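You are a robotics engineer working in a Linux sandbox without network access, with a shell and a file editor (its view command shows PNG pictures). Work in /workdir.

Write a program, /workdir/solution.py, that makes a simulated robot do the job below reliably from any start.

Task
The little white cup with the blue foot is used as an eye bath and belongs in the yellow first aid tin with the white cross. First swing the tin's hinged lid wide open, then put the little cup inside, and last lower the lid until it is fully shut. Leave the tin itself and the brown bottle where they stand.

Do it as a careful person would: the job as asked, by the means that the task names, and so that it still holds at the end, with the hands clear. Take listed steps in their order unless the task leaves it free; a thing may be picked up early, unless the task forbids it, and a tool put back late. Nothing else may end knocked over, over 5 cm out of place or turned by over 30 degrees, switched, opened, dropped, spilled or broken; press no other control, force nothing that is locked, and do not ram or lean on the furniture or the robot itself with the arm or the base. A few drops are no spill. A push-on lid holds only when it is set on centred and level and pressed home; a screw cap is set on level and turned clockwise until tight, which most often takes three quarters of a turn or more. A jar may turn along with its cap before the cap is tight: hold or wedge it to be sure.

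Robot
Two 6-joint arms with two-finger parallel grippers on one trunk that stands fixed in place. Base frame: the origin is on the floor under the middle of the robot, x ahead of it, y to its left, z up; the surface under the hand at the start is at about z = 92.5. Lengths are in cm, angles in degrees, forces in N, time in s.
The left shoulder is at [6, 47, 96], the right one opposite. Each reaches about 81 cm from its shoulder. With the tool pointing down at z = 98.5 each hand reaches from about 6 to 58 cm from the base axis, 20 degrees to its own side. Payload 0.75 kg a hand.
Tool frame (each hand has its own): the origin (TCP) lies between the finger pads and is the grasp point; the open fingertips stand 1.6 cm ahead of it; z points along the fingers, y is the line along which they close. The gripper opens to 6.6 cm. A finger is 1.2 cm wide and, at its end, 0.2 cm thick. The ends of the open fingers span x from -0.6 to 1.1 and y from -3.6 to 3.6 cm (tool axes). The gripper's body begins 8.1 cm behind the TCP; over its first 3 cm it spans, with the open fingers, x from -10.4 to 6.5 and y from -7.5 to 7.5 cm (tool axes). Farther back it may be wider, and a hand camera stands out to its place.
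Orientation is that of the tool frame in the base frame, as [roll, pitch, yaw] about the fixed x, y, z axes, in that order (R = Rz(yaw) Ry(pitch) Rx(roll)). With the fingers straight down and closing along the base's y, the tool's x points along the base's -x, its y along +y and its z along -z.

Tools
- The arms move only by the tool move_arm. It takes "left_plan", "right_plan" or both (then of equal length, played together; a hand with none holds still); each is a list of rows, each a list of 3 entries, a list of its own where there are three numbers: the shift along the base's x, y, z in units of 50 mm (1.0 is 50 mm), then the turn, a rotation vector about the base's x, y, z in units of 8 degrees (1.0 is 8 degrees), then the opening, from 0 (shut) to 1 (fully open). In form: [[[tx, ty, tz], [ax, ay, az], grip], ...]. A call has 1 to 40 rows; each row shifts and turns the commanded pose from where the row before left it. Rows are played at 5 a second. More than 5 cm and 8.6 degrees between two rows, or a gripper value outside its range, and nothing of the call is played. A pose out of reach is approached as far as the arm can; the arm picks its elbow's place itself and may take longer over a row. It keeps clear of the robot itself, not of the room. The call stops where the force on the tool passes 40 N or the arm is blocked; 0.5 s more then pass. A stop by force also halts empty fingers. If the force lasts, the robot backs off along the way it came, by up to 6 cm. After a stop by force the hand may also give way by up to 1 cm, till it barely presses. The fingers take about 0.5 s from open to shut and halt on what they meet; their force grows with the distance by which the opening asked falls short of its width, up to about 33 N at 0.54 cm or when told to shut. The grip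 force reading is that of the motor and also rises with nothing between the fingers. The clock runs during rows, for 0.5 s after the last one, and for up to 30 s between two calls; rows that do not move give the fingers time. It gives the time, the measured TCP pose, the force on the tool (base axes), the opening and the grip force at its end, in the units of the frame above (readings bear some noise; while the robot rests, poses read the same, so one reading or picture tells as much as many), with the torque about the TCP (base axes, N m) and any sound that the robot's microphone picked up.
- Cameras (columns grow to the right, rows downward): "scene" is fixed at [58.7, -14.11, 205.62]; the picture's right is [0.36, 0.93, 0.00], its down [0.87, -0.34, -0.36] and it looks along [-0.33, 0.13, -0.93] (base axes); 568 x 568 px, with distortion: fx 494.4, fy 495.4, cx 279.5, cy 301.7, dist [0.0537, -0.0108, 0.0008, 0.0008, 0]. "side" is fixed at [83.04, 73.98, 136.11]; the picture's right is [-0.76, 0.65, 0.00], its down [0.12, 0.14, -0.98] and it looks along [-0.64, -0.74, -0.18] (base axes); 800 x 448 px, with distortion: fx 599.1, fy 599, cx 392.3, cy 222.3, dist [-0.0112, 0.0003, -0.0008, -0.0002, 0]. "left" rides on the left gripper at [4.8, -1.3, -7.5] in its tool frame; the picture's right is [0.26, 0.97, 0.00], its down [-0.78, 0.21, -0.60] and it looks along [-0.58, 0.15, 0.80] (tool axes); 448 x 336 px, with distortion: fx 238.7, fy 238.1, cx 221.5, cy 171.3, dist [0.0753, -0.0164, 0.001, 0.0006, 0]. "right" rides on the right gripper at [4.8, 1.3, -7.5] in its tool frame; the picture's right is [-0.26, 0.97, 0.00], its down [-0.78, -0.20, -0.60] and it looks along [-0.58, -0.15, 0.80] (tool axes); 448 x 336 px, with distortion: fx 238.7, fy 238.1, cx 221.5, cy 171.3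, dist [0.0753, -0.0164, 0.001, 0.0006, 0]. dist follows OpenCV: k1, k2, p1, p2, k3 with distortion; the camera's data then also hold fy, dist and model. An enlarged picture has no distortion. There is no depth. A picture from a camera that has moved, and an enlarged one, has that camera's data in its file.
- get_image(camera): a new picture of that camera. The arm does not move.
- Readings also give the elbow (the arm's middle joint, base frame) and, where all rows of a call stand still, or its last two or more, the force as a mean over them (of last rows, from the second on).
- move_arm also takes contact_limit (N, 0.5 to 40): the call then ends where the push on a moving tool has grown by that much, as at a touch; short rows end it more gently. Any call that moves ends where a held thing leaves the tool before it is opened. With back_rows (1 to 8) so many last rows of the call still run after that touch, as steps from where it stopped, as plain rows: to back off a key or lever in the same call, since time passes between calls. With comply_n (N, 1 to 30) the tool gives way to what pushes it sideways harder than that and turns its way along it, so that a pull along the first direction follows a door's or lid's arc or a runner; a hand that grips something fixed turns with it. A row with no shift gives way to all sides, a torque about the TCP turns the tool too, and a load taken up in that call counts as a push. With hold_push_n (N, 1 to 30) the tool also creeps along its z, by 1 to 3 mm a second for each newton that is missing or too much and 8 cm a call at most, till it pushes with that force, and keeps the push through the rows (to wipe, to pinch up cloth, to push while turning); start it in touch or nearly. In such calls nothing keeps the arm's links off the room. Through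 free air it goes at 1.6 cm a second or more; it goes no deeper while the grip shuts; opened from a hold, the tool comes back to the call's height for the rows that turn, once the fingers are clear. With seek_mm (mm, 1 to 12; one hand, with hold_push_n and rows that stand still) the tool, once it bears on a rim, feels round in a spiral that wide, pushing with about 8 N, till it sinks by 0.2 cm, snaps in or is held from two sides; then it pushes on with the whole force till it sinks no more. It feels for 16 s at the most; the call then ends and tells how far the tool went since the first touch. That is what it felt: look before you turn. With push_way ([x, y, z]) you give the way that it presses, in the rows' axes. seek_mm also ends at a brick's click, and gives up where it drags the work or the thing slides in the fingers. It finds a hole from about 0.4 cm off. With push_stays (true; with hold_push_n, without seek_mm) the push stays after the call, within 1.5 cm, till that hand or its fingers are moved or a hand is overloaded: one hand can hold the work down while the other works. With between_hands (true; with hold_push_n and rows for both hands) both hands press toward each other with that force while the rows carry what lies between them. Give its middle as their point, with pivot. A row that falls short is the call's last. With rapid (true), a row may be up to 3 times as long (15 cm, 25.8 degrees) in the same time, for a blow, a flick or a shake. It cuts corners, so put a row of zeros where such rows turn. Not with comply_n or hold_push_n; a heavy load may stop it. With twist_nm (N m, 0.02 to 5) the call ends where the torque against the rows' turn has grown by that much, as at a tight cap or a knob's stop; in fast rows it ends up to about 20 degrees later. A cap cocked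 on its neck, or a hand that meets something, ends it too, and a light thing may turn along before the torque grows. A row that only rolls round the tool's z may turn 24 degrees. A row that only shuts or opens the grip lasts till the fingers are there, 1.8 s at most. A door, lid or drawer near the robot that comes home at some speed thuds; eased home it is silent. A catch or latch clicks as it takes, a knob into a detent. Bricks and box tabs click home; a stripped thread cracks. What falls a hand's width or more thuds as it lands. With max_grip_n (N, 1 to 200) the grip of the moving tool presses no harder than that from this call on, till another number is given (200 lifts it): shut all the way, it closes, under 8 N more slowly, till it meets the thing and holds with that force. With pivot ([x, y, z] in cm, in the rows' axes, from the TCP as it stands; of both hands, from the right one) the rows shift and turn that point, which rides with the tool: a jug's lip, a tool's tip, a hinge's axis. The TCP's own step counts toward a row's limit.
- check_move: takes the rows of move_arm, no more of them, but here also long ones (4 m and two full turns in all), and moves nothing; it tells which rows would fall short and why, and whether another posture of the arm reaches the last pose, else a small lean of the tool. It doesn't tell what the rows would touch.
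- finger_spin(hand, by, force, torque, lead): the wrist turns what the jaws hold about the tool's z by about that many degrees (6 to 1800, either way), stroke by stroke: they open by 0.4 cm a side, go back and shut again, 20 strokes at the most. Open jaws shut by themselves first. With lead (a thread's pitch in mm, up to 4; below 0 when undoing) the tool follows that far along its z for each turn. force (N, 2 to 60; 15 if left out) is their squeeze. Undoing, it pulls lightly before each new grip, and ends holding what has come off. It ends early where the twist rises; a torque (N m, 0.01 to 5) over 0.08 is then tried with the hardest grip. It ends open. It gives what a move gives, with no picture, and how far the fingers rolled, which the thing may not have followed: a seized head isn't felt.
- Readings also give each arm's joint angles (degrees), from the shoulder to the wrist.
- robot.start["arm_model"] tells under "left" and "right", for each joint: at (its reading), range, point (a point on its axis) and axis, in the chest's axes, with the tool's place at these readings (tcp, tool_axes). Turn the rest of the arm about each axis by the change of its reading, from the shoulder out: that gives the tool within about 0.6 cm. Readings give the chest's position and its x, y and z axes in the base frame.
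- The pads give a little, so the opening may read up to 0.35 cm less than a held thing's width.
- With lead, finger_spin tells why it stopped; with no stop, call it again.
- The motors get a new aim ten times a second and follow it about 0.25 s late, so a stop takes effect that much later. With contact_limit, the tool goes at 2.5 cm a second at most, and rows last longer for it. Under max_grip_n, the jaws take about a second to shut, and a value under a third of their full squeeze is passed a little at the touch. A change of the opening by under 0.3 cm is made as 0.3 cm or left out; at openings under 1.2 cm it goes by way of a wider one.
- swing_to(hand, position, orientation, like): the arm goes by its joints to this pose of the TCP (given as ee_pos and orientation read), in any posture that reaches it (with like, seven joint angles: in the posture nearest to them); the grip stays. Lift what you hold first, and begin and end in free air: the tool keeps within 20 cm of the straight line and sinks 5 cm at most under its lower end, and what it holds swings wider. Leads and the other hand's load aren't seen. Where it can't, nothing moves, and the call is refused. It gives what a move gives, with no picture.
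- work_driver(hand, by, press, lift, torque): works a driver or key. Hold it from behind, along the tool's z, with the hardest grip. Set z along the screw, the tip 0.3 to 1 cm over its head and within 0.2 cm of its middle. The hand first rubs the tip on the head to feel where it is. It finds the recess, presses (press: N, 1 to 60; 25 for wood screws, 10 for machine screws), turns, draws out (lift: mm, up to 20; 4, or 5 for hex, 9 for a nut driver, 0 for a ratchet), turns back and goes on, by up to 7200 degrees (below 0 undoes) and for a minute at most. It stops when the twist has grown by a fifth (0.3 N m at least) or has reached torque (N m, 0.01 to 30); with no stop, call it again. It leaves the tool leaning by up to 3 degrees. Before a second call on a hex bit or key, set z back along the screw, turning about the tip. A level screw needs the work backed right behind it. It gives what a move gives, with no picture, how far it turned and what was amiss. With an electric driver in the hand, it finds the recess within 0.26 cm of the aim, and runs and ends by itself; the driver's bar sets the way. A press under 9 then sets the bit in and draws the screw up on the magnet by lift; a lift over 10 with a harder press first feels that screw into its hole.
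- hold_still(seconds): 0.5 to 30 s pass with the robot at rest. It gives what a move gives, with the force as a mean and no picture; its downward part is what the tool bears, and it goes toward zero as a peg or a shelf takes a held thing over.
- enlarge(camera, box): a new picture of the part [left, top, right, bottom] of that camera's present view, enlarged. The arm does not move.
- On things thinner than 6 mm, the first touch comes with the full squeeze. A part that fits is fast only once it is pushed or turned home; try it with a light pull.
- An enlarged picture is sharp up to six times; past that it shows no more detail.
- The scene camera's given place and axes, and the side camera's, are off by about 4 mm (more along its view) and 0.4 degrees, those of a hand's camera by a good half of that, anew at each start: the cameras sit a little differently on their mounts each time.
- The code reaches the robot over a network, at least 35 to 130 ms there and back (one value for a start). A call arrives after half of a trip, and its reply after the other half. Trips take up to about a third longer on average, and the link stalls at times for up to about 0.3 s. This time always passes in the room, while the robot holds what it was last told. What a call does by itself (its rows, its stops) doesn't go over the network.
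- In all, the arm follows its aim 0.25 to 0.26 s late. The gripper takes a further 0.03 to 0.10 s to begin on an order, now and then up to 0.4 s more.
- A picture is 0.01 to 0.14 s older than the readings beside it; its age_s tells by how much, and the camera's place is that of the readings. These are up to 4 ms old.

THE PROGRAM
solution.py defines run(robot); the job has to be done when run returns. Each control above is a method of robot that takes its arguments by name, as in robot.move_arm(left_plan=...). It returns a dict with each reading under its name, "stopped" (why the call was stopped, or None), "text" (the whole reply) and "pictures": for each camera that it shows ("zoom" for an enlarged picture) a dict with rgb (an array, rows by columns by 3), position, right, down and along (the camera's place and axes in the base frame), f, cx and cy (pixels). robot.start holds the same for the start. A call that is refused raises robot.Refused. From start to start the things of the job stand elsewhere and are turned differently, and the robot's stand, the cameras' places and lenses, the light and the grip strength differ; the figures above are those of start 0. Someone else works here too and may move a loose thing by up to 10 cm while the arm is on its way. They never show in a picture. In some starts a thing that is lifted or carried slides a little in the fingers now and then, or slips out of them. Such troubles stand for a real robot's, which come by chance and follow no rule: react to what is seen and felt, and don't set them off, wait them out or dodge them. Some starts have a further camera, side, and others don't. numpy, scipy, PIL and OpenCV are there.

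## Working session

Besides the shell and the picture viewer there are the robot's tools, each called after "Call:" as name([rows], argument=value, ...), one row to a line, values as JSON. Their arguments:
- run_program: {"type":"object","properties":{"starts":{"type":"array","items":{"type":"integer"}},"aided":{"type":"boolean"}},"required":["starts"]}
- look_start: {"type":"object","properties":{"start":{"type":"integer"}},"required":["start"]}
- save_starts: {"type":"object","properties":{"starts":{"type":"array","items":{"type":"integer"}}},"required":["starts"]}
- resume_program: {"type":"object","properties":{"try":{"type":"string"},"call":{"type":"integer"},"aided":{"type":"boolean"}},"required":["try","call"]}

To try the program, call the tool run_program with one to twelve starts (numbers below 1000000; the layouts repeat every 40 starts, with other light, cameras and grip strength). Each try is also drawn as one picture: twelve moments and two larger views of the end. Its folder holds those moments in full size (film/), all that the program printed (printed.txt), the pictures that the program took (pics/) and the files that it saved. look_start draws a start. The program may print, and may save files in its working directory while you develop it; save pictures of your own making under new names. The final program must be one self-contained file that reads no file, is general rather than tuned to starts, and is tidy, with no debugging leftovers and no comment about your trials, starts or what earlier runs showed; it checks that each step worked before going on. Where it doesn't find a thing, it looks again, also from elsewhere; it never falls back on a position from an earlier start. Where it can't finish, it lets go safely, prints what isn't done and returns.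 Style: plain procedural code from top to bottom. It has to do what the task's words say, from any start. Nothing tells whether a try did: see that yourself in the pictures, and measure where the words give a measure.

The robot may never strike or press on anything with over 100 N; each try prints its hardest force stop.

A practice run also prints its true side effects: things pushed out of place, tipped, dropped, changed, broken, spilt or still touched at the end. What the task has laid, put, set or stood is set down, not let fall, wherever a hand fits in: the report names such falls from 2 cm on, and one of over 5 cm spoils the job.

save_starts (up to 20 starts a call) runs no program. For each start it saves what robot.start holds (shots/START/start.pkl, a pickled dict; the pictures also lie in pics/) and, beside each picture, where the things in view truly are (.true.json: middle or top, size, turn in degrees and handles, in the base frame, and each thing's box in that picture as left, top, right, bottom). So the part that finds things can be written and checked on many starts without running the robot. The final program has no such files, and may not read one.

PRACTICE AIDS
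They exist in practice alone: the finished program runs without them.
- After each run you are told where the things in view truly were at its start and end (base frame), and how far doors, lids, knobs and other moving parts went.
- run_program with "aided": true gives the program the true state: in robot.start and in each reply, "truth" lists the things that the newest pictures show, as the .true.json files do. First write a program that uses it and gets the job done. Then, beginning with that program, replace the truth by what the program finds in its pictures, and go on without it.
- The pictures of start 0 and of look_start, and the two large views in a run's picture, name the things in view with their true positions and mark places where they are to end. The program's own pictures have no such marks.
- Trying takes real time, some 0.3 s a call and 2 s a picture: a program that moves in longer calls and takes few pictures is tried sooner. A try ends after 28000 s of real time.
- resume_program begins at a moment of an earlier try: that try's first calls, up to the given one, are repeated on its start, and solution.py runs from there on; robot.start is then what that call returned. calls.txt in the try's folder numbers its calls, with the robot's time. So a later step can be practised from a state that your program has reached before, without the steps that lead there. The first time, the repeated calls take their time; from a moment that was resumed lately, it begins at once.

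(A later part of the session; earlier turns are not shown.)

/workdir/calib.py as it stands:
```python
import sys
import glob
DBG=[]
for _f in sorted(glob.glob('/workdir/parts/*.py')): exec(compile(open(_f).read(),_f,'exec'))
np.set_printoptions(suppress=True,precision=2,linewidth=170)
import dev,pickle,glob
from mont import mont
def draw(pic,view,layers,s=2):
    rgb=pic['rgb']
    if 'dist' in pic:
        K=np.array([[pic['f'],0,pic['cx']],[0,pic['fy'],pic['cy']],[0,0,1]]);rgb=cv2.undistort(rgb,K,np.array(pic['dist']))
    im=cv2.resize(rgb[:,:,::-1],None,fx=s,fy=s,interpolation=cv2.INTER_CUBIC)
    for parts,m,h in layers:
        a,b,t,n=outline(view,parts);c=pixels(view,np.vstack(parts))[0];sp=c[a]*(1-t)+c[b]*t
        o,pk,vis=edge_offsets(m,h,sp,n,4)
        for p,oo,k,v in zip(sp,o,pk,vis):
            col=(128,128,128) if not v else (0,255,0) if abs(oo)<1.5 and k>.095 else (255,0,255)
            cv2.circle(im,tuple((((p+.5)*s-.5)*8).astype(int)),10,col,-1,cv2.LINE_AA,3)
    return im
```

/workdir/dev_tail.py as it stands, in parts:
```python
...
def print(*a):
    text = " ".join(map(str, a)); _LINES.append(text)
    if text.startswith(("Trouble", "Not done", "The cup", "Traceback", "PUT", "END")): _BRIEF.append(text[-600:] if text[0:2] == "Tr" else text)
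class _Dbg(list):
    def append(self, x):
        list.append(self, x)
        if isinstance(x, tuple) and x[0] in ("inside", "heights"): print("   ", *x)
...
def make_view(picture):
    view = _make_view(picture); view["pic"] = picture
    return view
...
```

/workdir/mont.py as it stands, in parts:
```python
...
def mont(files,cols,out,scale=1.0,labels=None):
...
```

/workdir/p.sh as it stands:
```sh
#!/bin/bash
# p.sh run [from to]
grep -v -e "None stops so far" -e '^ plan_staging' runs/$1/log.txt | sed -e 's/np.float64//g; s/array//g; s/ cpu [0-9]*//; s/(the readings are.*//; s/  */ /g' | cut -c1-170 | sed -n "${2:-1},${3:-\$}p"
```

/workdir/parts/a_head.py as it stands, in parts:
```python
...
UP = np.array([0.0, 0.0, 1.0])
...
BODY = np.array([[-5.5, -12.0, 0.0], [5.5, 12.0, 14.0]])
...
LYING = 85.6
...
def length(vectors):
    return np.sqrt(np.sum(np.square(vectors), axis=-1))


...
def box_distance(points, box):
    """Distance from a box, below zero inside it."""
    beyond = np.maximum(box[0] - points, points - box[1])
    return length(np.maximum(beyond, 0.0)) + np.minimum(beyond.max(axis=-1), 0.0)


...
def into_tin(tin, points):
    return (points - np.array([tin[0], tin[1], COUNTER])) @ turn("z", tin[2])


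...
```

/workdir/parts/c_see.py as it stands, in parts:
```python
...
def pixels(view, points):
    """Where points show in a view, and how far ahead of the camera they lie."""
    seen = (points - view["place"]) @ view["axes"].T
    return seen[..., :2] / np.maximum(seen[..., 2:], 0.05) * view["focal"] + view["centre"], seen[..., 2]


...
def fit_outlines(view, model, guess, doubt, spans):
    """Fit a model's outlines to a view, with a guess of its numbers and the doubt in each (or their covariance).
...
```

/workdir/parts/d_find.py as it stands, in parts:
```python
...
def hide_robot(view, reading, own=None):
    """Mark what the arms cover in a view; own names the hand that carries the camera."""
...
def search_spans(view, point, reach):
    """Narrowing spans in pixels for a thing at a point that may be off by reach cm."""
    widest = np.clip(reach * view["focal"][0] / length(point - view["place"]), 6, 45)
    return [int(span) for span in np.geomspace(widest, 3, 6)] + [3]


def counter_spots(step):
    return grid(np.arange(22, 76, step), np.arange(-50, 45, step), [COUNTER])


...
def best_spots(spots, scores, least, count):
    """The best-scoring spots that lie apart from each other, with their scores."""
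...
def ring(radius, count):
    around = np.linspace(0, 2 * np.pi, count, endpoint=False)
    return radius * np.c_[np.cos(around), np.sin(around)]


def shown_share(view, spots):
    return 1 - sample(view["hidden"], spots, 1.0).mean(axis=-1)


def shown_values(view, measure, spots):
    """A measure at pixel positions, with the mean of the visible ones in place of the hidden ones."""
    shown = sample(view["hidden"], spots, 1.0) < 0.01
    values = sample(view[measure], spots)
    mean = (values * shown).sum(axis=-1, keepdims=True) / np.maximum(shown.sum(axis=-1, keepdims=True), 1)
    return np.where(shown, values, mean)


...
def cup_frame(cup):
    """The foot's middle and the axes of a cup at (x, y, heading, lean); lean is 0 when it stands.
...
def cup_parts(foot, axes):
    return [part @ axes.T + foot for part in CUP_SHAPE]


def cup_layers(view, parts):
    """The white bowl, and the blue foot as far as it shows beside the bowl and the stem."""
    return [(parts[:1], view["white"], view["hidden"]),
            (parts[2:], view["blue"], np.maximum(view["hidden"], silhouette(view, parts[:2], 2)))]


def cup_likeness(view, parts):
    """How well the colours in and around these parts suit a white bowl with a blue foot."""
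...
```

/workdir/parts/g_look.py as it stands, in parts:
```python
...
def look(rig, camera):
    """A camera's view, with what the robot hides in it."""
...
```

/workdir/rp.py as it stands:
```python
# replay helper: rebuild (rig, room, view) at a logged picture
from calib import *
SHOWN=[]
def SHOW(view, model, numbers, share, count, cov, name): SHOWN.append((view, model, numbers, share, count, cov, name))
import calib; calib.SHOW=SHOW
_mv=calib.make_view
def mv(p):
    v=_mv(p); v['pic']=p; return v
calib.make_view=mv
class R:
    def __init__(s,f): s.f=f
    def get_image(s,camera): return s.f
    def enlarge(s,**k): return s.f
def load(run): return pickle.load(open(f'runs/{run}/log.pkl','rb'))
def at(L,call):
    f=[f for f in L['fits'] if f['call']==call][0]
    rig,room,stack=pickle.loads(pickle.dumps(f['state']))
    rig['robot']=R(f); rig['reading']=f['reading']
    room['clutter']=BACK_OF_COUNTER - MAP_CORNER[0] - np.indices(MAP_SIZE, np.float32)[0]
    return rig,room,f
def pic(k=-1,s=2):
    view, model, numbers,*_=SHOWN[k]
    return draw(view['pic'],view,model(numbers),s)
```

View /workdir/v/m.png

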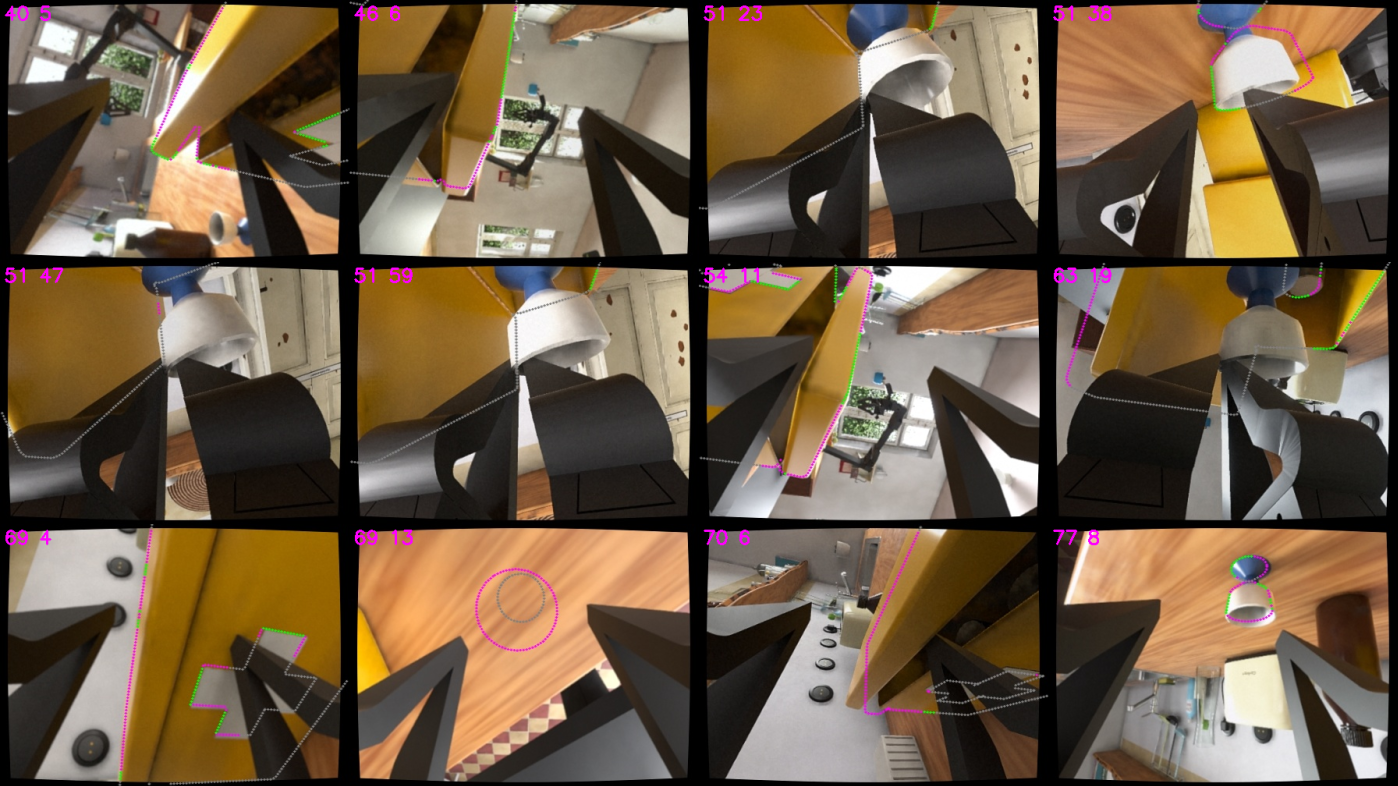

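```bash
cd /workdir && cat > t7.py <<'EOF'
from rp import *
import re,sys,glob
ims=[];lab=[]
for run in sorted(glob.glob('runs/019_*')):
    run=run[5:]; txt=open(f'runs/{run}/log.txt').read(); ms=list(re.finditer(r"pick_cup RAISED the cup isn't where.*#(\d+)",txt))
    if ms: L=load(run)
    for m in ms:
        rig,room,f=at(L,int(m.group(1))); hand=list(f['pictures'])[0]; view=calib.look(rig,hand)
        t=[x['centre'] for x in f['truth'] if x['name']=='egg cup']
        print(run,m.group(1),room['cup'],t)
        ims.append(draw(view['pic'],view,cup_layers(view,cup_parts(*cup_frame(room['cup']))),1)); lab.append(run[9:]+' '+m.group(1))
mont(ims,5,'v/m.png',0.62,lab)
EOF
OMP_NUM_THREADS=1 python3 t7.py
```

```text
019_start46 226 [ 69.59 -43.93   1.13   0.  ] [[56.0, 21.3, 102.5]]
019_start46 235 [ 70.03 -45.78   1.45   0.  ] [[56.0, 21.3, 102.5]]
019_start46 244 [ 69.32 -42.91   0.48   0.  ] [[56.0, 21.3, 102.5]]
019_start51 114 [ 71.28 -21.06  -2.18   0.  ] [[36.9, -25.5, 94.6]]
019_start51 535 [39.12 -6.93 -2.05  0.  ] [[38.7, -7.8, 95.1]]
019_start54 194 [ 63.16 -10.99   1.03   0.  ] [[62.9, -10.8, 95.1]]
019_start54 364 [ 65.04 -43.75  -0.1    0.  ] [[54.6, 18.4, 102.5]]
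019_start63 113 [46.35 -9.85  2.34  0.  ] [[46.3, -10.4, 95.1]]
019_start63 121 [46.35 -9.85 -0.66  0.  ] [[46.3, -10.4, 95.1]]
019_start63 129 [46.35 -9.85  0.75  0.  ] [[46.3, -10.4, 95.1]]
019_start65 88 [ 71.26 -41.37  -0.66   0.  ] [[35.8, -17.7, 95.1]]
019_start65 286 [ 69.68 -37.52   0.48   0.  ] [[40.9, 1.2, 102.4]]
019_start70 231 [33.21  7.73 -0.95  0.  ] [[32.9, 7.7, 95.1]]
019_start75 155 [32.57 -7.88 -1.12  0.  ] [[32.9, -8.0, 95.1]]
```

View /workdir/v/m.png

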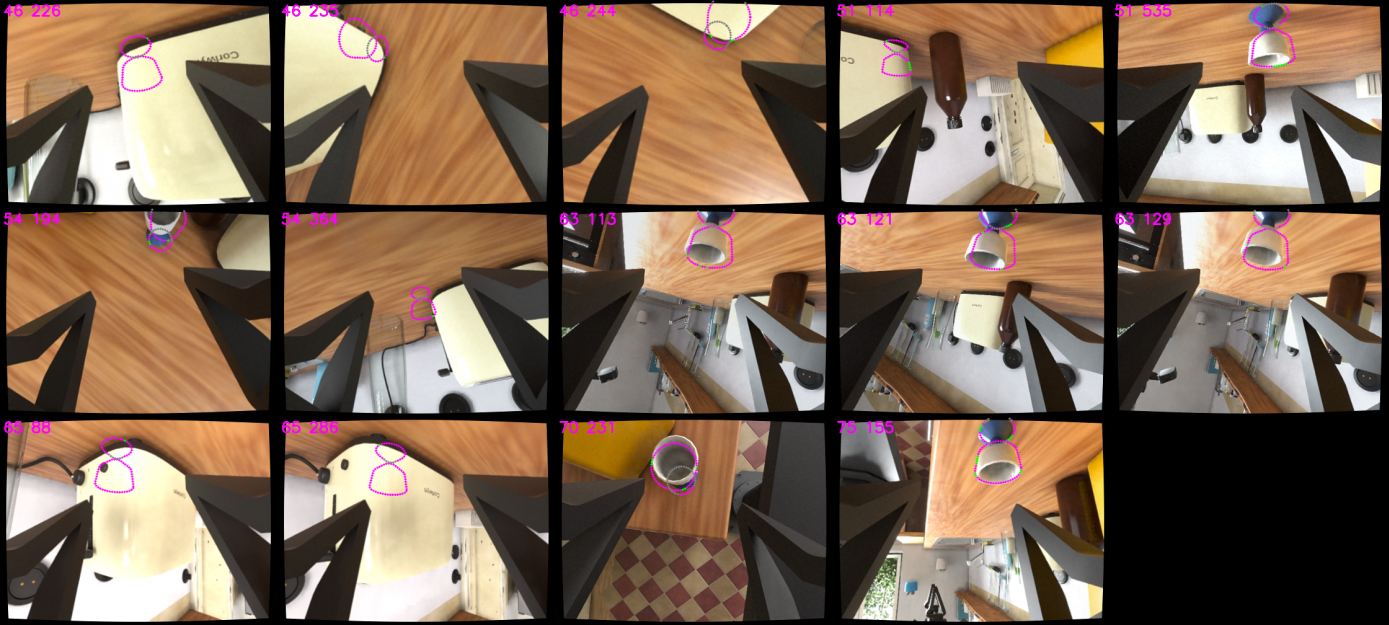

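```bash
cd /workdir && cat > t8.py <<'EOF'
from rp import *
import re,sys,glob
def cands(view, spots):
    centre, depth = pixels(view, spots + 3.3 * UP)
    scale = (view["focal"][0] / np.maximum(depth, 5.0))[:, None, None]
    inner = centre[:, None] + scale * np.vstack([ring(0.7, 4), ring(1.6, 8)])
    rim, outer = (centre[:, None] + scale * ring(radius, 16) for radius in (2.0, 3.8))
    around = shown_values(view, "pale", outer)
    scores = shown_values(view, "pale", inner).mean(axis=1) - np.percentile(around, (50, 75), axis=1).mean(axis=0)
    bright = shown_values(view, "light", rim).max(axis=1) > np.median(shown_values(view, "light", outer), axis=1) - 0.45
    scores[~bright | (np.percentile(around, 25, axis=1) > 0.55) | (depth < 5)
           | (shown_share(view, inner) < 0.6) | (shown_share(view, outer) < 0.4)] = 0
    out=[]
    for spot, sc in best_spots(spots, scores, 0.17, 3):
        best=(-9,)
        for heading, lean in [(0, 0)] + [(heading, LYING) for heading in range(0, 360, 45)]:
            def model(n):
                return [(cup_parts(*cup_frame(np.r_[n, lean])), view["pale"], view["hidden"])]
            cup, share, count, _ = fit_outlines(view, model, [spot[0], spot[1], heading], [1.5, 1.5, 25], search_spans(view, spot, 1.5)[::2])
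            cup = np.r_[cup, lean]
            merit = cup_likeness(view, cup_parts(*cup_frame(cup))) + (0.0 if lean else 0.08)
            if merit>best[0]: best=(merit,share,count,cup,sc)
        out.append(best)
    return out
if __name__=='__main__':
  ims=[];lab=[]
  for run in sorted(glob.glob('runs/019_*')):
    run=run[5:]; L=load(run); seen=set(); cup=None
    for f in L['fits']:
        for x in f['truth'] or []:
            if x['name']=='egg cup': cup=x
        if 'survey' not in f['state'][2]: continue
        cam=list(f['pictures'])[0]; rig,room,_=at(L,f['call'])
        if room['tin'] is None: continue
        if cam=='zoom':
            view=calib.make_view(f['pictures']['zoom']); hide_robot(view,f['reading'])
        else: view=calib.look(rig,cam)
        key=(cam,tuple(cup['centre']),tuple(view['centre'].round(-2)),tuple(view['place'].round(-1)),room['lid']>50)
        if key in seen: continue
        seen.add(key)
        spots=counter_spots(0.6); spots=spots[box_distance(into_tin(room['tin'], spots + UP), BODY) > 1.5]
        for m,sh,c,cp,sc in cands(view,spots):
            true=length(cp[:2]-cup['centre'][:2])<4.5
            if m>0.45 or true: print('TRUE ' if true else 'false',cam,run[9:],f['call'],f'merit {m:.2f} share {sh:.2f} n {c} sc {sc:.2f}',cp,cup.get('tilt'))
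        if cam=='zoom': assert np.allclose(view['axes'],last['axes'],atol=2e-3) or print('axes differ')==None
        if cam=='scene': last=view
EOF
OMP_NUM_THREADS=1 python3 t8.py > v/t8.txt; grep -c "axes differ" v/t8.txt; grep false v/t8.txt | sort -k6 -r | head -30; grep TRUE v/t8.txt | sort -k6 | head -16; grep -c TRUE v/t8.txt
```

```text
0
0Traceback (most recent call last):
  File "/workdir/t8.py", line 45, in <module>
    if cam=='zoom': assert np.allclose(view['axes'],last['axes'],atol=2e-3) or print('axes differ')==None
                                                    ^^^^
NameError: name 'last' is not defined. Did you mean: 'list'?
```

```bash
cd /workdir && sed -i 's/^  ims=\[\];lab=\[\]/  last=None/; s/if cam==.zoom.: assert/if cam=="zoom" and last is not None: assert/; s/L=load(run); seen=set(); cup=None/L=load(run); seen=set(); cup=None; last=None/' t8.py && OMP_NUM_THREADS=1 python3 t8.py > v/t8.txt; grep -c "axes differ" v/t8.txt; grep false v/t8.txt | sort -k6 -r | head -24; grep TRUE v/t8.txt | sort -k6 | head -16; grep -c TRUE v/t8.txt
```

```text
0
false zoom 54 360 merit 0.84 share 0.23 n 13 sc 0.32 [ 75.56 -35.37   4.58   0.  ] 1
false zoom 75 255 merit 0.83 share 0.74 n 17 sc 0.33 [ 76.55  12.78 172.    85.6 ] 2
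false scene 51 321 merit 0.81 share 0.38 n 9 sc 0.32 [ 71.29 -21.06  -2.15   0.  ] 0
false scene 51 416 merit 0.80 share 0.39 n 9 sc 0.32 [ 71.2  -21.12  -1.29   0.  ] 0
false scene 51 276 merit 0.80 share 0.38 n 9 sc 0.32 [ 71.28 -21.06  -2.26   0.  ] 0
false scene 51 109 merit 0.80 share 0.38 n 9 sc 0.32 [ 71.28 -21.06  -2.18   0.  ] 88
false scene 51 211 merit 0.80 share 0.38 n 9 sc 0.32 [ 71.27 -21.06  -1.86   0.  ] 0
false scene 51 247 merit 0.80 share 0.38 n 9 sc 0.32 [ 71.25 -21.08  -1.82   0.  ] 0
false scene 51 530 merit 0.80 share 0.35 n 8 sc 0.32 [ 71.3  -21.04  -2.37   0.  ] 0
false scene 51 66 merit 0.79 share 0.38 n 9 sc 0.32 [ 71.18 -21.12  -1.76   0.  ] 0
false scene 75 151 merit 0.77 share 0.50 n 11 sc 0.32 [ 76.27  12.73 175.02  85.6 ] 0
false scene 75 253 merit 0.77 share 0.50 n 11 sc 0.32 [ 76.26  12.74 174.94  85.6 ] 2
false scene 75 75 merit 0.77 share 0.50 n 11 sc 0.32 [ 76.25  12.74 175.04  85.6 ] 0
false zoom 54 273 merit 0.77 share 0.24 n 9 sc 0.27 [ 25.17  -3.63 124.35  85.6 ] 0
false zoom 69 2 merit 0.73 share 0.44 n 15 sc 0.35 [63.87 -7.92  2.51  0.  ] 0
false zoom 46 222 merit 0.73 share 0.05 n 5 sc 0.28 [ 71.37 -49.01   1.84   0.  ] 1
false scene 65 349 merit 0.72 share 0.33 n 6 sc 0.32 [ 71.26 -41.37  -0.7    0.  ] 3
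false scene 65 79 merit 0.72 share 0.33 n 6 sc 0.32 [ 71.26 -41.37  -0.66   0.  ] 0
false scene 65 281 merit 0.72 share 0.28 n 5 sc 0.32 [ 71.26 -41.37  -0.71   0.  ] 3
false scene 65 179 merit 0.72 share 0.28 n 5 sc 0.32 [ 71.26 -41.37  -0.66   0.  ] 0
false zoom 75 2 merit 0.72 share 0.28 n 18 sc 0.30 [ 76.43  12.78 175.22  85.6 ] 0
false zoom 63 2 merit 0.70 share 0.13 n 4 sc 0.33 [34.6  14.31  0.66  0.  ] 0
false zoom 65 83 merit 0.70 share 0.03 n 3 sc 0.25 [ 74.87 -47.67  -0.41   0.  ] 0
false scene 46 221 merit 0.69 share 0.44 n 8 sc 0.33 [ 69.59 -43.93   1.13   0.  ] 1
TRUE  right 54 16 merit -0.16 share 0.15 n 2 sc 0.38 [ 63.99 -11.11 180.58  85.6 ] 0
TRUE  scene 51 109 merit 0.33 share 0.27 n 7 sc 0.30 [ 37.29 -23.93   2.3    0.  ] 88
TRUE  zoom 65 95 merit 0.65 share 0.62 n 87 sc 0.26 [ 35.5  -17.84   2.13   0.  ] 0
TRUE  scene 65 79 merit 0.70 share 0.72 n 23 sc 0.24 [ 35.47 -18.     8.26   0.  ] 0
TRUE  scene 42 93 merit 0.84 share 0.95 n 37 sc 0.36 [ 34.98 -15.71  -2.59   0.  ] 0
TRUE  scene 63 215 merit 0.85 share 0.83 n 19 sc 0.31 [41.79  8.51  1.58  0.  ] 0
TRUE  scene 63 109 merit 0.85 share 0.86 n 19 sc 0.32 [ 46.17 -10.13   1.49   0.  ] 0
TRUE  zoom 41 7 merit 0.87 share 0.53 n 19 sc 0.30 [47.94 -5.33 38.49 85.6 ] 0
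TRUE  scene 54 272 merit 0.89 share 0.95 n 20 sc 0.31 [39.44  6.79  0.94  0.  ] 0
TRUE  right 42 4 merit 0.92 share 0.89 n 34 sc 0.38 [ 34.37 -16.09  -3.11   0.  ] 0
TRUE  scene 46 149 merit 0.92 share 0.96 n 27 sc 0.30 [ 39.1  -10.4   -1.18   0.  ] 0
TRUE  scene 51 530 merit 0.92 share 0.97 n 32 sc 0.35 [39.05 -6.94  2.21  0.  ] 0
TRUE  scene 54 190 merit 0.93 share 0.92 n 24 sc 0.31 [ 63.15 -11.03   1.15   0.  ] 0
TRUE  scene 54 106 merit 0.93 share 0.92 n 24 sc 0.32 [ 63.12 -11.03   1.48   0.  ] 0
TRUE  scene 70 227 merit 0.93 share 0.93 n 27 sc 0.39 [33.22  7.67  1.21  0.  ] 0
TRUE  zoom 42 94 merit 0.94 share 0.79 n 116 sc 0.40 [ 35.02 -15.64  -0.29   0.  ] 0
74
```

```bash
cd /workdir && grep "TRUE  zoom" v/t8.txt | awk '{print $8}' | sort | tr '\n' ' '; echo; grep "TRUE  scene" v/t8.txt | awk '{print $8}' | sort | tr '\n' ' '; cat > t9.py <<'EOF'
from rp import *
ims=[];lab=[]
for s,call,xy in ((75,255,(76.5,12.8)),(51,109,(71.3,-21)),(51,109,(37,-25)),(65,79,(71.3,-41.4)),(65,79,(35.5,-18)),(65,95,(35.5,-18)),(46,221,(69.6,-44)),(54,360,(65,-43.7)),(54,359,(65,-43.7)),(42,94,(35,-15.6))):
    L=load(f'019_start{s}'); f=[f for f in L['fits'] if f['call']==call][0]; p=list(f['pictures'].values())[0]; v=calib.make_view(p)
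    c,d=pixels(v,np.array([[*xy,96]])); r=int(12*v['focal'][0]/d[0]); c=c[0].astype(int)+500
    im=np.pad(draw(p,v,[],1),((500,500),(500,500),(0,0)))[c[1]-r:c[1]+r,c[0]-r:c[0]+r]
    ims.append(cv2.resize(im,(280,280),interpolation=cv2.INTER_CUBIC)); lab.append(f"{s} {call}")
mont(ims,5,'v/m.png',1,lab)
EOF
OMP_NUM_THREADS=1 python3 t9.py
```

```text
0.53 0.62 0.79 0.79 0.80 0.81 0.82 0.83 0.83 0.84 0.84 0.85 0.85 0.86 0.86 0.87 0.87 0.88 0.88 0.89 0.90 0.90 0.91 0.93 0.93 0.93 0.94 0.94 0.95 0.96 0.97 0.97 0.98 0.98 0.99 1.00 1.00 1.00 
0.27 0.72 0.82 0.83 0.84 0.86 0.87 0.88 0.89 0.90 0.91 0.92 0.92 0.92 0.92 0.93 0.94 0.94 0.94 0.94 0.94 0.94 0.94 0.94 0.95 0.95 0.95 0.96 0.97 1.00 1.00 
```

View /workdir/v/m.png

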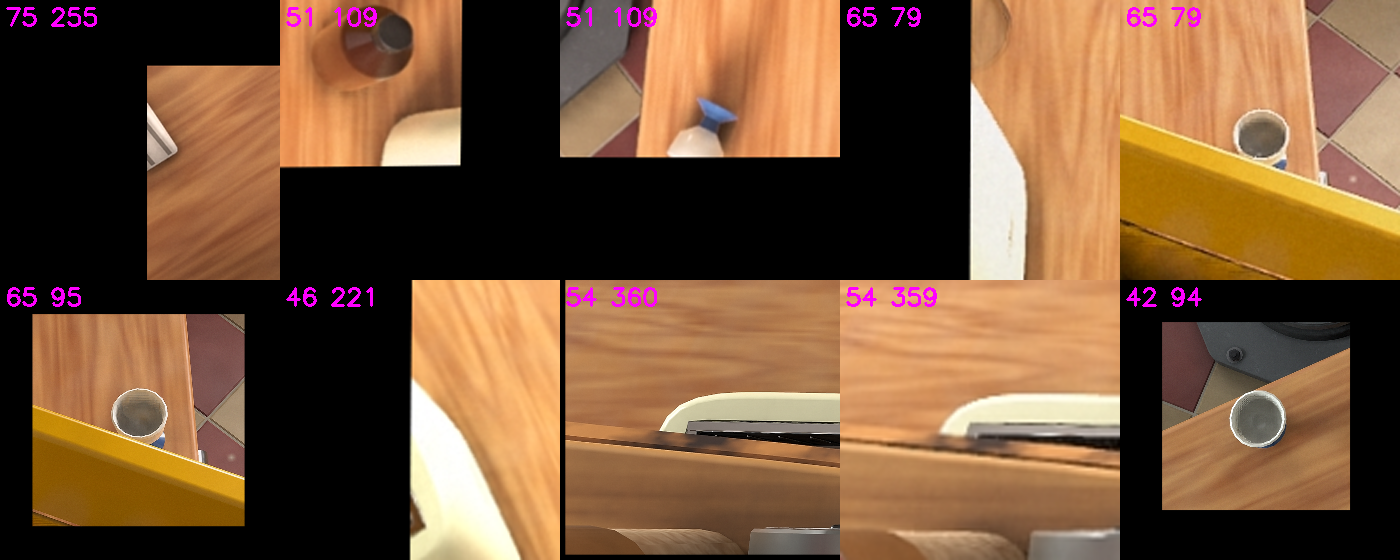

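```bash
cd /workdir && ./p.sh 019_start51 | sed -n '/plan_carrying/,$p' | grep -v -e "TRUE first aid tin lid" -e "FIT.*find" -e "^ creep" -e "set_gap t" -e "^Trouble" -e inside | cut -c1-135 | head -150
```

```text
 plan_carrying t=68.2 #67 +0 cost 6.5 right w0.6 p40 s-3 spin 0 seats 3 [49.48 15.95 99.9 ]
 travel t=105.7 #69 +2 right off 0.13 at [ 39.37 -14.8 103.48] hpr(3,40,4)
 FIT 8 cup [ 2.09 0.86 -1.52 -0.58 0.04 0.45] share 0.93 53/58 14/14 sd [0.7 1.1 2.3 0.4 0.9 0.4] #70
 FIT 9 cup [ 2.51 1.63 -1.81 -0.97 0.09 0.09] share 0.93 64/70 11/11 sd [0.5 0.7 2.2 0.2 0.7 0.2] #82
 FIT 10 cup [ 2.77 1.61 -1.67 -1.03 0.22 0.04] share 0.81 61/80 14/14 sd [0.3 0.5 2.1 0.2 0.6 0.2] #94
 TRUE egg cup (45.9, -13.6, 95.1, 0) #98
 TRUE egg cup (45.9, -13.3, 98.4, 0) #101
 TRUE egg cup (45.7, -13.7, 100.2, 1) #103
 FIT 11 grip [ 0.18 -0.18 -0.01 -0.01 -0.02] share 0.80 52/67 17/17 sd [0.4 0.3 0. 0. 0. ] #103
pick_cup t=134.1 #104 +33 
 plan_lowering t=134.1 #104 +0 cost 5.4 [ 2.22 16.59 -4.25 -4. 0.78 -6.95 -0. -0.4 ] foot [ 36.49 10.73 100.88]
 TRUE egg cup (36.9, -25.5, 94.6, 88) #105
 NOTE 141.7 stopped in row 8 (right hand): the held thing left the tool; the commanded pose is now the measured one stopped in row 8 (r
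travel RAISED the cup slipped out of the fingers t=141.7 #105 
set_cup_down RAISED the cup slipped out of the fingers t=141.7 #105 
 travel t=148.5 #107 +2 right off 0.37 at [ 30.01 -47.02 115.83] hpr(-166,90,-166)
 plan_carrying t=150.3 #111 +0 cost 14.1 right w0.6 p40 s8 spin 60 seats 3 [49.48 15.94 99.9 ]
 travel t=183.0 #113 +2 right off 0.18 at [ 49.61 -25.76 105.44] hpr(51,40,-10)
pick_cup RAISED the cup isn't where it was seen t=183.0 #114 
 travel t=192.5 #117 +2 right off 0.44 at [ 30.01 -47.02 115.83] hpr(-166,90,-166)
 plan_look t=192.5 #119 +0 cost 0.1 left [ 41.34 21.36 121.48] hpr(-60,45,-180)
 travel t=202.6 #121 +2 left off 0.30 at [ 41.34 21.36 121.48] hpr(-60,45,-180)
 FIT 14 tin [ 0.75 -1.26 -1.44 -0.44 -0.56 -0.26 99.74] share 0.88 90/106 40/41 59/71 sd [0.6 0.5 0.4 0.5 0.4 0.2 0.9] #122
 plan_look t=202.6 #122 +0 cost 0.0 right [ 37.91 -26.53 124.57] hpr(75,60,135)
 travel t=212.6 #124 +2 left off 0.41 at [ 30.01 47.01 115.83] hpr(-180,90,-180)
 travel t=219.3 #126 +2 right off 0.16 at [ 37.91 -26.53 124.57] hpr(75,60,135)
 FIT 15 tin [ 0. 0. 0. 0. 0. 0. 99.88] share 0.00 0/0 0/0 sd [3.5 3.5 3.5 1.2 1.2 1. 1. ] #127
 plan_carrying t=219.3 #127 +0 cost 6.5 right w0.6 p40 s-3 spin 0 seats 3 [49.48 15.95 99.9 ]
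 travel t=250.4 #129 +2 right off 0.12 at [ 33.15 -33.01 103.59] hpr(63,54,180)
 FIT 16 cup [ 0.79 1.08 -3.48 -0.68 0.06 -0.35] share 0.84 46/49 19/27 sd [1.5 2.1 1.3 0.9 0.7 0.4] #130
 FIT 17 cup [ 1.78 1.78 -4.82 -0.71 0.7 -0.36] share 0.82 64/69 3/11 sd [1.3 2.2 1. 0.7 0.5 0.3] #138
 FIT 18 cup [ 2.29 2.5 -5.57 -0.87 0.96 -0.36] share 0.73 66/79 3/15 sd [1.3 2. 0.6 0.6 0.4 0.3] #144
 TRUE egg cup (36.9, -25.4, 94.6, 87) #147
 TRUE egg cup (36.9, -25.3, 98.1, 86) #150
 TRUE egg cup (36.7, -25.4, 99.7, 87) #152
 FIT 19 grip [-0.63 2.31 0.18 -0.02 -0.14] share 0.88 63/68 13/18 sd [0.8 0.4 0.1 0. 0. ] #152
pick_cup t=269.5 #153 +22 
 plan_lowering t=269.5 #153 +0 cost 6.1 [ 2.99 16.19 -3.86 -5.25 0.75 -6.89 -0.15 -0.15] foot [ 36.49 10.72 100.88]
 TRUE egg cup (24.4, 5.9, 110.4, 25) #154
 TRUE egg cup (24.2, 6.0, 110.6, 27) #155
 travel t=283.5 #155 +2 right off 0.53 at [ 22.26 4.23 113.9 ] hpr(16,29,0)
 FIT 20 grip [16.51 2.41 -0.31 -0.04 0.32] share 0.73 47/64 15/23 sd [1.2 0.8 0.1 0. 0.1] #156
 FIT 21 tin [ 1.36 0.98 -2.34 -0.33 -0.81 0.44 99.64] share 0.98 50/51 0/0 sd [0.7 1.5 1.6 0.5 0.9 0.7 0.9] #156
 TRUE egg cup (27.8, 7.0, 111.4, 27) #158
 TRUE egg cup (31.6, 8.4, 111.9, 28) #160
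 TRUE egg cup (35.2, 9.4, 112.7, 28) #162
 FIT 22 grip [ 0.03 0.25 0. -0. 0. ] share 0.75 45/65 21/23 sd [0.4 0.3 0. 0. 0. ] #164
 FIT 23 tin [ 1.7 0.83 -1.59 -0.32 -0.65 0.46 99.88] share 1.00 8/8 0/0 sd [1.1 2.1 1.7 0.7 1. 0.9 1. ] #164
set_cup_down RAISED the hand camera doesn't show the tin where it was seen t=290.0 #164 
 TRUE egg cup (36.0, 9.0, 110.3, 27) #165
 TRUE egg cup (31.6, 5.5, 111.9, 28) #168
 TRUE egg cup (28.2, 2.1, 111.1, 27) #170
 plan_lowering t=297.2 #171 +0 cost 2.0 [12.2 34.12 0.04 -0.01 0.1 -0.03 -0. -0.01] foot [42. -8. 92.55]
 TRUE egg cup (41.8, -8.6, 104.5, 4) #172
 TRUE egg cup (42.2, -8.2, 103.6, 3) #173
 travel t=309.6 #173 +2 right off 0.30 at [ 43.01 -9.99 107.27] hpr(43,55,14)
 TRUE egg cup (42.0, -8.1, 100.9, 3) #177
 FIT 24 grip [ 0.84 0.89 -0.03 -0.09 0.38] share 0.93 63/69 18/18 sd [0.8 0.4 0. 0. 0. ] #180
 FIT 25 grip [-0.18 0.01 0.02 -0.01 0.01] share 0.94 65/70 19/19 sd [0.4 0.3 0. 0. 0. ] #183
 TRUE egg cup (42.1, -8.0, 96.6, 4) #184
 TRUE egg cup (42.1, -8.0, 96.3, 4) #185
 TRUE egg cup (42.1, -8.0, 96.2, 4) #186
 TRUE egg cup (42.1, -8.1, 95.9, 4) #187
 TRUE egg cup (42.1, -8.0, 95.6, 4) #188
 TRUE egg cup (42.1, -8.0, 95.5, 4) #189
 TRUE egg cup (42.1, -8.1, 95.2, 4) #190
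 TRUE egg cup (42.1, -8.0, 95.2, 4) #191
 TRUE egg cup (42.2, -8.0, 95.2, 4) #192
 TRUE egg cup (42.2, -8.0, 95.3, 5) #193
 TRUE egg cup (42.3, -8.0, 95.3, 5) #194
 heights [100.28 100.07 99.9 99.66 99.35 99.17 98.97 98.97 98.96 98.96 98.96]
 TRUE egg cup (42.2, -8.0, 95.3, 5) #195
 TRUE egg cup (42.1, -7.9, 95.1, 0) #196
PUT right w0.6 p40 s-3 c2.0 cup z 95.3 tilt 5 off [ 5.9 -17.9] roll tilts [None, None, None] -> cup z 95.1 tilt 0 off [ 5.8 -17.8] roll
set_cup_down t=343.3 #207 +34 
 travel t=350.2 #209 +2 right off 0.54 at [ 30.01 -47.02 115.83] hpr(-166,90,-166)
 plan_look t=351.8 #211 +0 cost 0.0 left [ 45.9 32.92 112.67] hpr(-105,45,-0)
 travel t=360.7 #213 +2 left off 0.13 at [ 45.9 32.92 112.67] hpr(-105,45,-0)
 FIT 27 tin [ -0.02 -1.44 -0.83 -0.33 -0.86 -0.23 102.2 ] share 0.88 107/122 67/75 0/0 sd [0.6 0.5 0.3 0.3 0.3 0.3 2.4] #214
 plan_carrying t=360.7 #215 +0 cost 6.3 right w0.6 p40 s-3 spin 10 seats 3 [49.56 15.93 99.9 ]
 travel t=394.0 #217 +2 left off 0.18 at [ 30.01 47.01 115.83] hpr(-180,90,-180)
 travel t=401.7 #219 +2 right off 0.20 at [ 36.32 -10.57 103.41] hpr(15,40,4)
 FIT 28 cup [ 2.03 1.56 -1.77 -0.93 -0.03 0.31] share 0.93 52/59 14/14 sd [0.7 1. 2.3 0.4 0.8 0.4] #220
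 FIT 29 cup [ 2.14 2.09 -1.69 -1.15 0.04 -0.02] share 0.93 64/70 11/11 sd [0.5 0.7 2.4 0.4 0.7 0.3] #231
 FIT 30 cup [ 2.47 2.02 -1.41 -1.19 0.23 -0.04] share 0.80 58/77 18/18 sd [0.4 0.5 2.4 0.3 0.6 0.2] #237
 TRUE egg cup (42.3, -7.9, 95.1, 1) #239
 TRUE egg cup (43.4, -10.6, 95.1, 0) #242
 NOTE 420.2 stopped in row 1 (right hand): the held thing left the tool; the commanded pose is now the measured one stopped in row 1 (r
creep RAISED the cup slipped out of the fingers t=420.2 #242 
pick_cup RAISED the cup slipped out of the fingers t=420.2 #242 
 travel t=430.2 #245 +2 right off 0.42 at [ 30.01 -47.02 115.83] hpr(-166,90,-166)
 plan_carrying t=431.9 #249 +0 cost 7.0 right w0.6 p40 s-3 spin 60 seats 3 [49.48 15.93 99.9 ]
 travel t=468.1 #251 +2 right off 0.26 at [ 41.97 -16.69 103.35] hpr(62,40,4)
 FIT 32 cup [ 1.39 1.42 -0.82 -1.13 -0.59 -0.46] share 0.98 52/52 1/3 sd [1.4 1.1 2.4 0.8 0.5 0.5] #252
 FIT 33 cup [ 1.94 1.8 -0.37 -1.45 -0.26 -0.22] share 0.88 59/66 9/13 sd [1. 0.7 2.4 0.8 0.4 0.4] #261
 FIT 34 cup [ 2.75 2.08 -0.02 -1.55 0.05 0.01] share 0.78 63/77 12/19 sd [0.8 0.5 2.3 0.6 0.3 0.2] #267
 TRUE egg cup (43.4, -10.6, 95.2, 1) #269
creep RAISED the cup slipped out of the fingers t=483.5 #271 
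pick_cup RAISED the cup slipped out of the fingers t=483.5 #271 
 NOTE 485.6 stopped in row 1 (right hand): the held thing left the tool; the commanded pose is now the measured one stopped in row 1 (r
creep RAISED the right arm was stopped (stopped in row 1 (right hand): the held thing left the tool; the commanded pose is now the meas
 TRUE egg cup (44.2, -10.8, 95.1, 0) #273
 travel t=493.1 #274 +2 right off 0.43 at [ 30.01 -47.02 115.83] hpr(-166,90,-166)
 plan_carrying t=494.8 #278 +0 cost 7.0 right w0.6 p40 s-3 spin 90 seats 3 [49.48 15.94 99.9 ]
 travel t=531.2 #280 +2 right off 0.18 at [ 46.79 -16.65 103.55] hpr(92,40,4)
 FIT 36 cup [ 0.29 0.87 -0.2 -1.19 -3.1 -0.07] share 0.51 23/45 0/0 sd [1.8 2.4 2.7 0.9 1. 0.9] #281
 FIT 37 cup [ 0.62 0.31 0.6 -1.16 -1.63 -0.67] share 0.54 29/64 11/14 sd [1.4 0.8 2.8 1. 0.6 0.5] #293
 TRUE egg cup (44.3, -10.3, 95.1, 1) #309
 FIT 38 cup [ 1.62 0.78 1.27 -1.62 -1.18 -0.14] share 0.29 23/78 4/14 sd [1.4 0.8 2.6 0.7 0.5 0.4] #309
pick_cup RAISED the cup isn't as it was seen t=552.2 #309 
 TRUE egg cup (44.3, -10.3, 95.1, 0) #318
 travel t=567.6 #319 +2 right off 0.13 at [ 30.01 -47.02 115.83] hpr(-166,90,-166)
 plan_carrying t=569.1 #323 +0 cost 7.0 right w0.6 p40 s-3 spin 350 seats 3 [49.48 15.94 99.9 ]
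 travel t=595.5 #325 +2 right off 0.26 at [ 36.27 -11.77 102.61] hpr(-8,40,4)
 FIT 40 cup [ 1.5 0.96 -0.71 -0.68 0.32 0.42] share 0.81 36/51 23/23 sd [0.7 1.1 2.3 0.4 0.9 0.5] #326
 FIT 41 cup [ 2.15 1.65 -1.26 -1. 0.21 0.11] share 0.84 58/70 11/12 sd [0.5 0.8 2.1 0.2 0.7 0.3] #336
 FIT 42 cup [ 2.33 1.79 -1.09 -1.06 0.3 -0.01] share 0.77 56/78 15/15 sd [0.3 0.6 2. 0.1 0.6 0.2] #342
 TRUE egg cup (44.3, -10.2, 95.1, 1) #348
 TRUE egg cup (44.5, -10.0, 98.5, 3) #351
 TRUE egg cup (44.5, -10.3, 100.1, 3) #353
 FIT 43 grip [ 2.18 2.42 -0.05 -0. -0.11] share 0.78 47/66 21/21 sd [0.6 0.3 0.1 0. 0. ] #353
pick_cup t=618.2 #354 +27 
 plan_lowering t=618.2 #354 +0 cost 6.7 [ 2.99 15.18 -5.47 -4.81 0.87 -19.52 0.09 -0.08] foot [ 36.48 10.73 101.02]
 TRUE egg cup (24.5, 9.3, 111.2, 22) #355
 TRUE egg cup (24.3, 9.5, 110.5, 22) #356
 travel t=629.7 #356 +2 right off 0.32 at [ 22.46 8. 113.75] hpr(15,17,1)
 FIT 44 grip [ 0.39 1.43 0.04 -0.06 0.02] share 0.70 43/68 19/20 sd [0.6 0.4 0.1 0. 0. ] #357
 FIT 45 tin [ 0.78 1.45 1.15 0.19 0.62 0.1 99.64] share 0.98 49/51 0/0 sd [0.9 0.8 1.1 0.7 0.7 0.5 0.9] #357
 TRUE egg cup (28.0, 9.6, 111.2, 23) #359
 TRUE egg cup (31.5, 9.7, 112.0, 23) #361
 TRUE egg cup (34.9, 9.9, 112.4, 23) #363
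 FIT 46 grip [-0.02 -0.03 0. 0. -0. ] share 0.33 21/67 8/20 sd [0.5 0.4 0. 0. 0. ] #365
 FIT 47 tin [ 0.78 1.45 1.15 0.19 0.62 0.1 99.83] share 0.00 0/4 0/0 sd [1.5 1.4 1.6 0.9 0.9 0.7 1. ] #365
set_cup_down RAISED the hand camera doesn't show the tin where it was seen t=636.0 #365 
 plan_lowering t=638.4 #366 +0 cost -6.0 [ 3.75 -236.36 0.03 -0.01 0.1 0.02 -0.03 -0. ] foot [ 39. -20. 92.55]
 TRUE egg cup (39.0, -20.0, 105.3, 4) #367
 TRUE egg cup (39.4, -19.9, 104.6, 3) #369
 travel t=653.3 #369 +3 right off 0.34 at [ 40.96 -19.06 106.92] hpr(130,42,9)
 TRUE egg cup (39.2, -19.8, 101.1, 3) #378
 FIT 48 grip [-0.65 -0.13 0.03 -0.13 0.08] share 0.73 49/71 17/20 sd [0.8 0.5 0.1 0. 0.1] #380
 FIT 49 grip [-0.03 0.04 -0.01 0.03 -0.01] share 0.68 49/71 15/20 sd [0.4 0.3 0. 0. 0. ] #383
 TRUE egg cup (39.3, -19.7, 97.1, 3) #384
 TRUE egg cup (39.3, -19.7, 96.8, 4) #385
 TRUE egg cup (39.3, -19.7, 96.6, 4) #386
 TRUE egg cup (39.3, -19.7, 96.4, 4) #387
 TRUE egg cup (39.3, -19.7, 96.1, 4) #388
 TRUE egg cup (39.4, -19.7, 95.8, 4) #389
 TRUE egg cup (39.4, -19.7, 95.6, 4) #390
 TRUE egg cup (39.3, -19.7, 95.4, 4) #391
 TRUE egg cup (39.3, -19.7, 95.2, 4) #392
```

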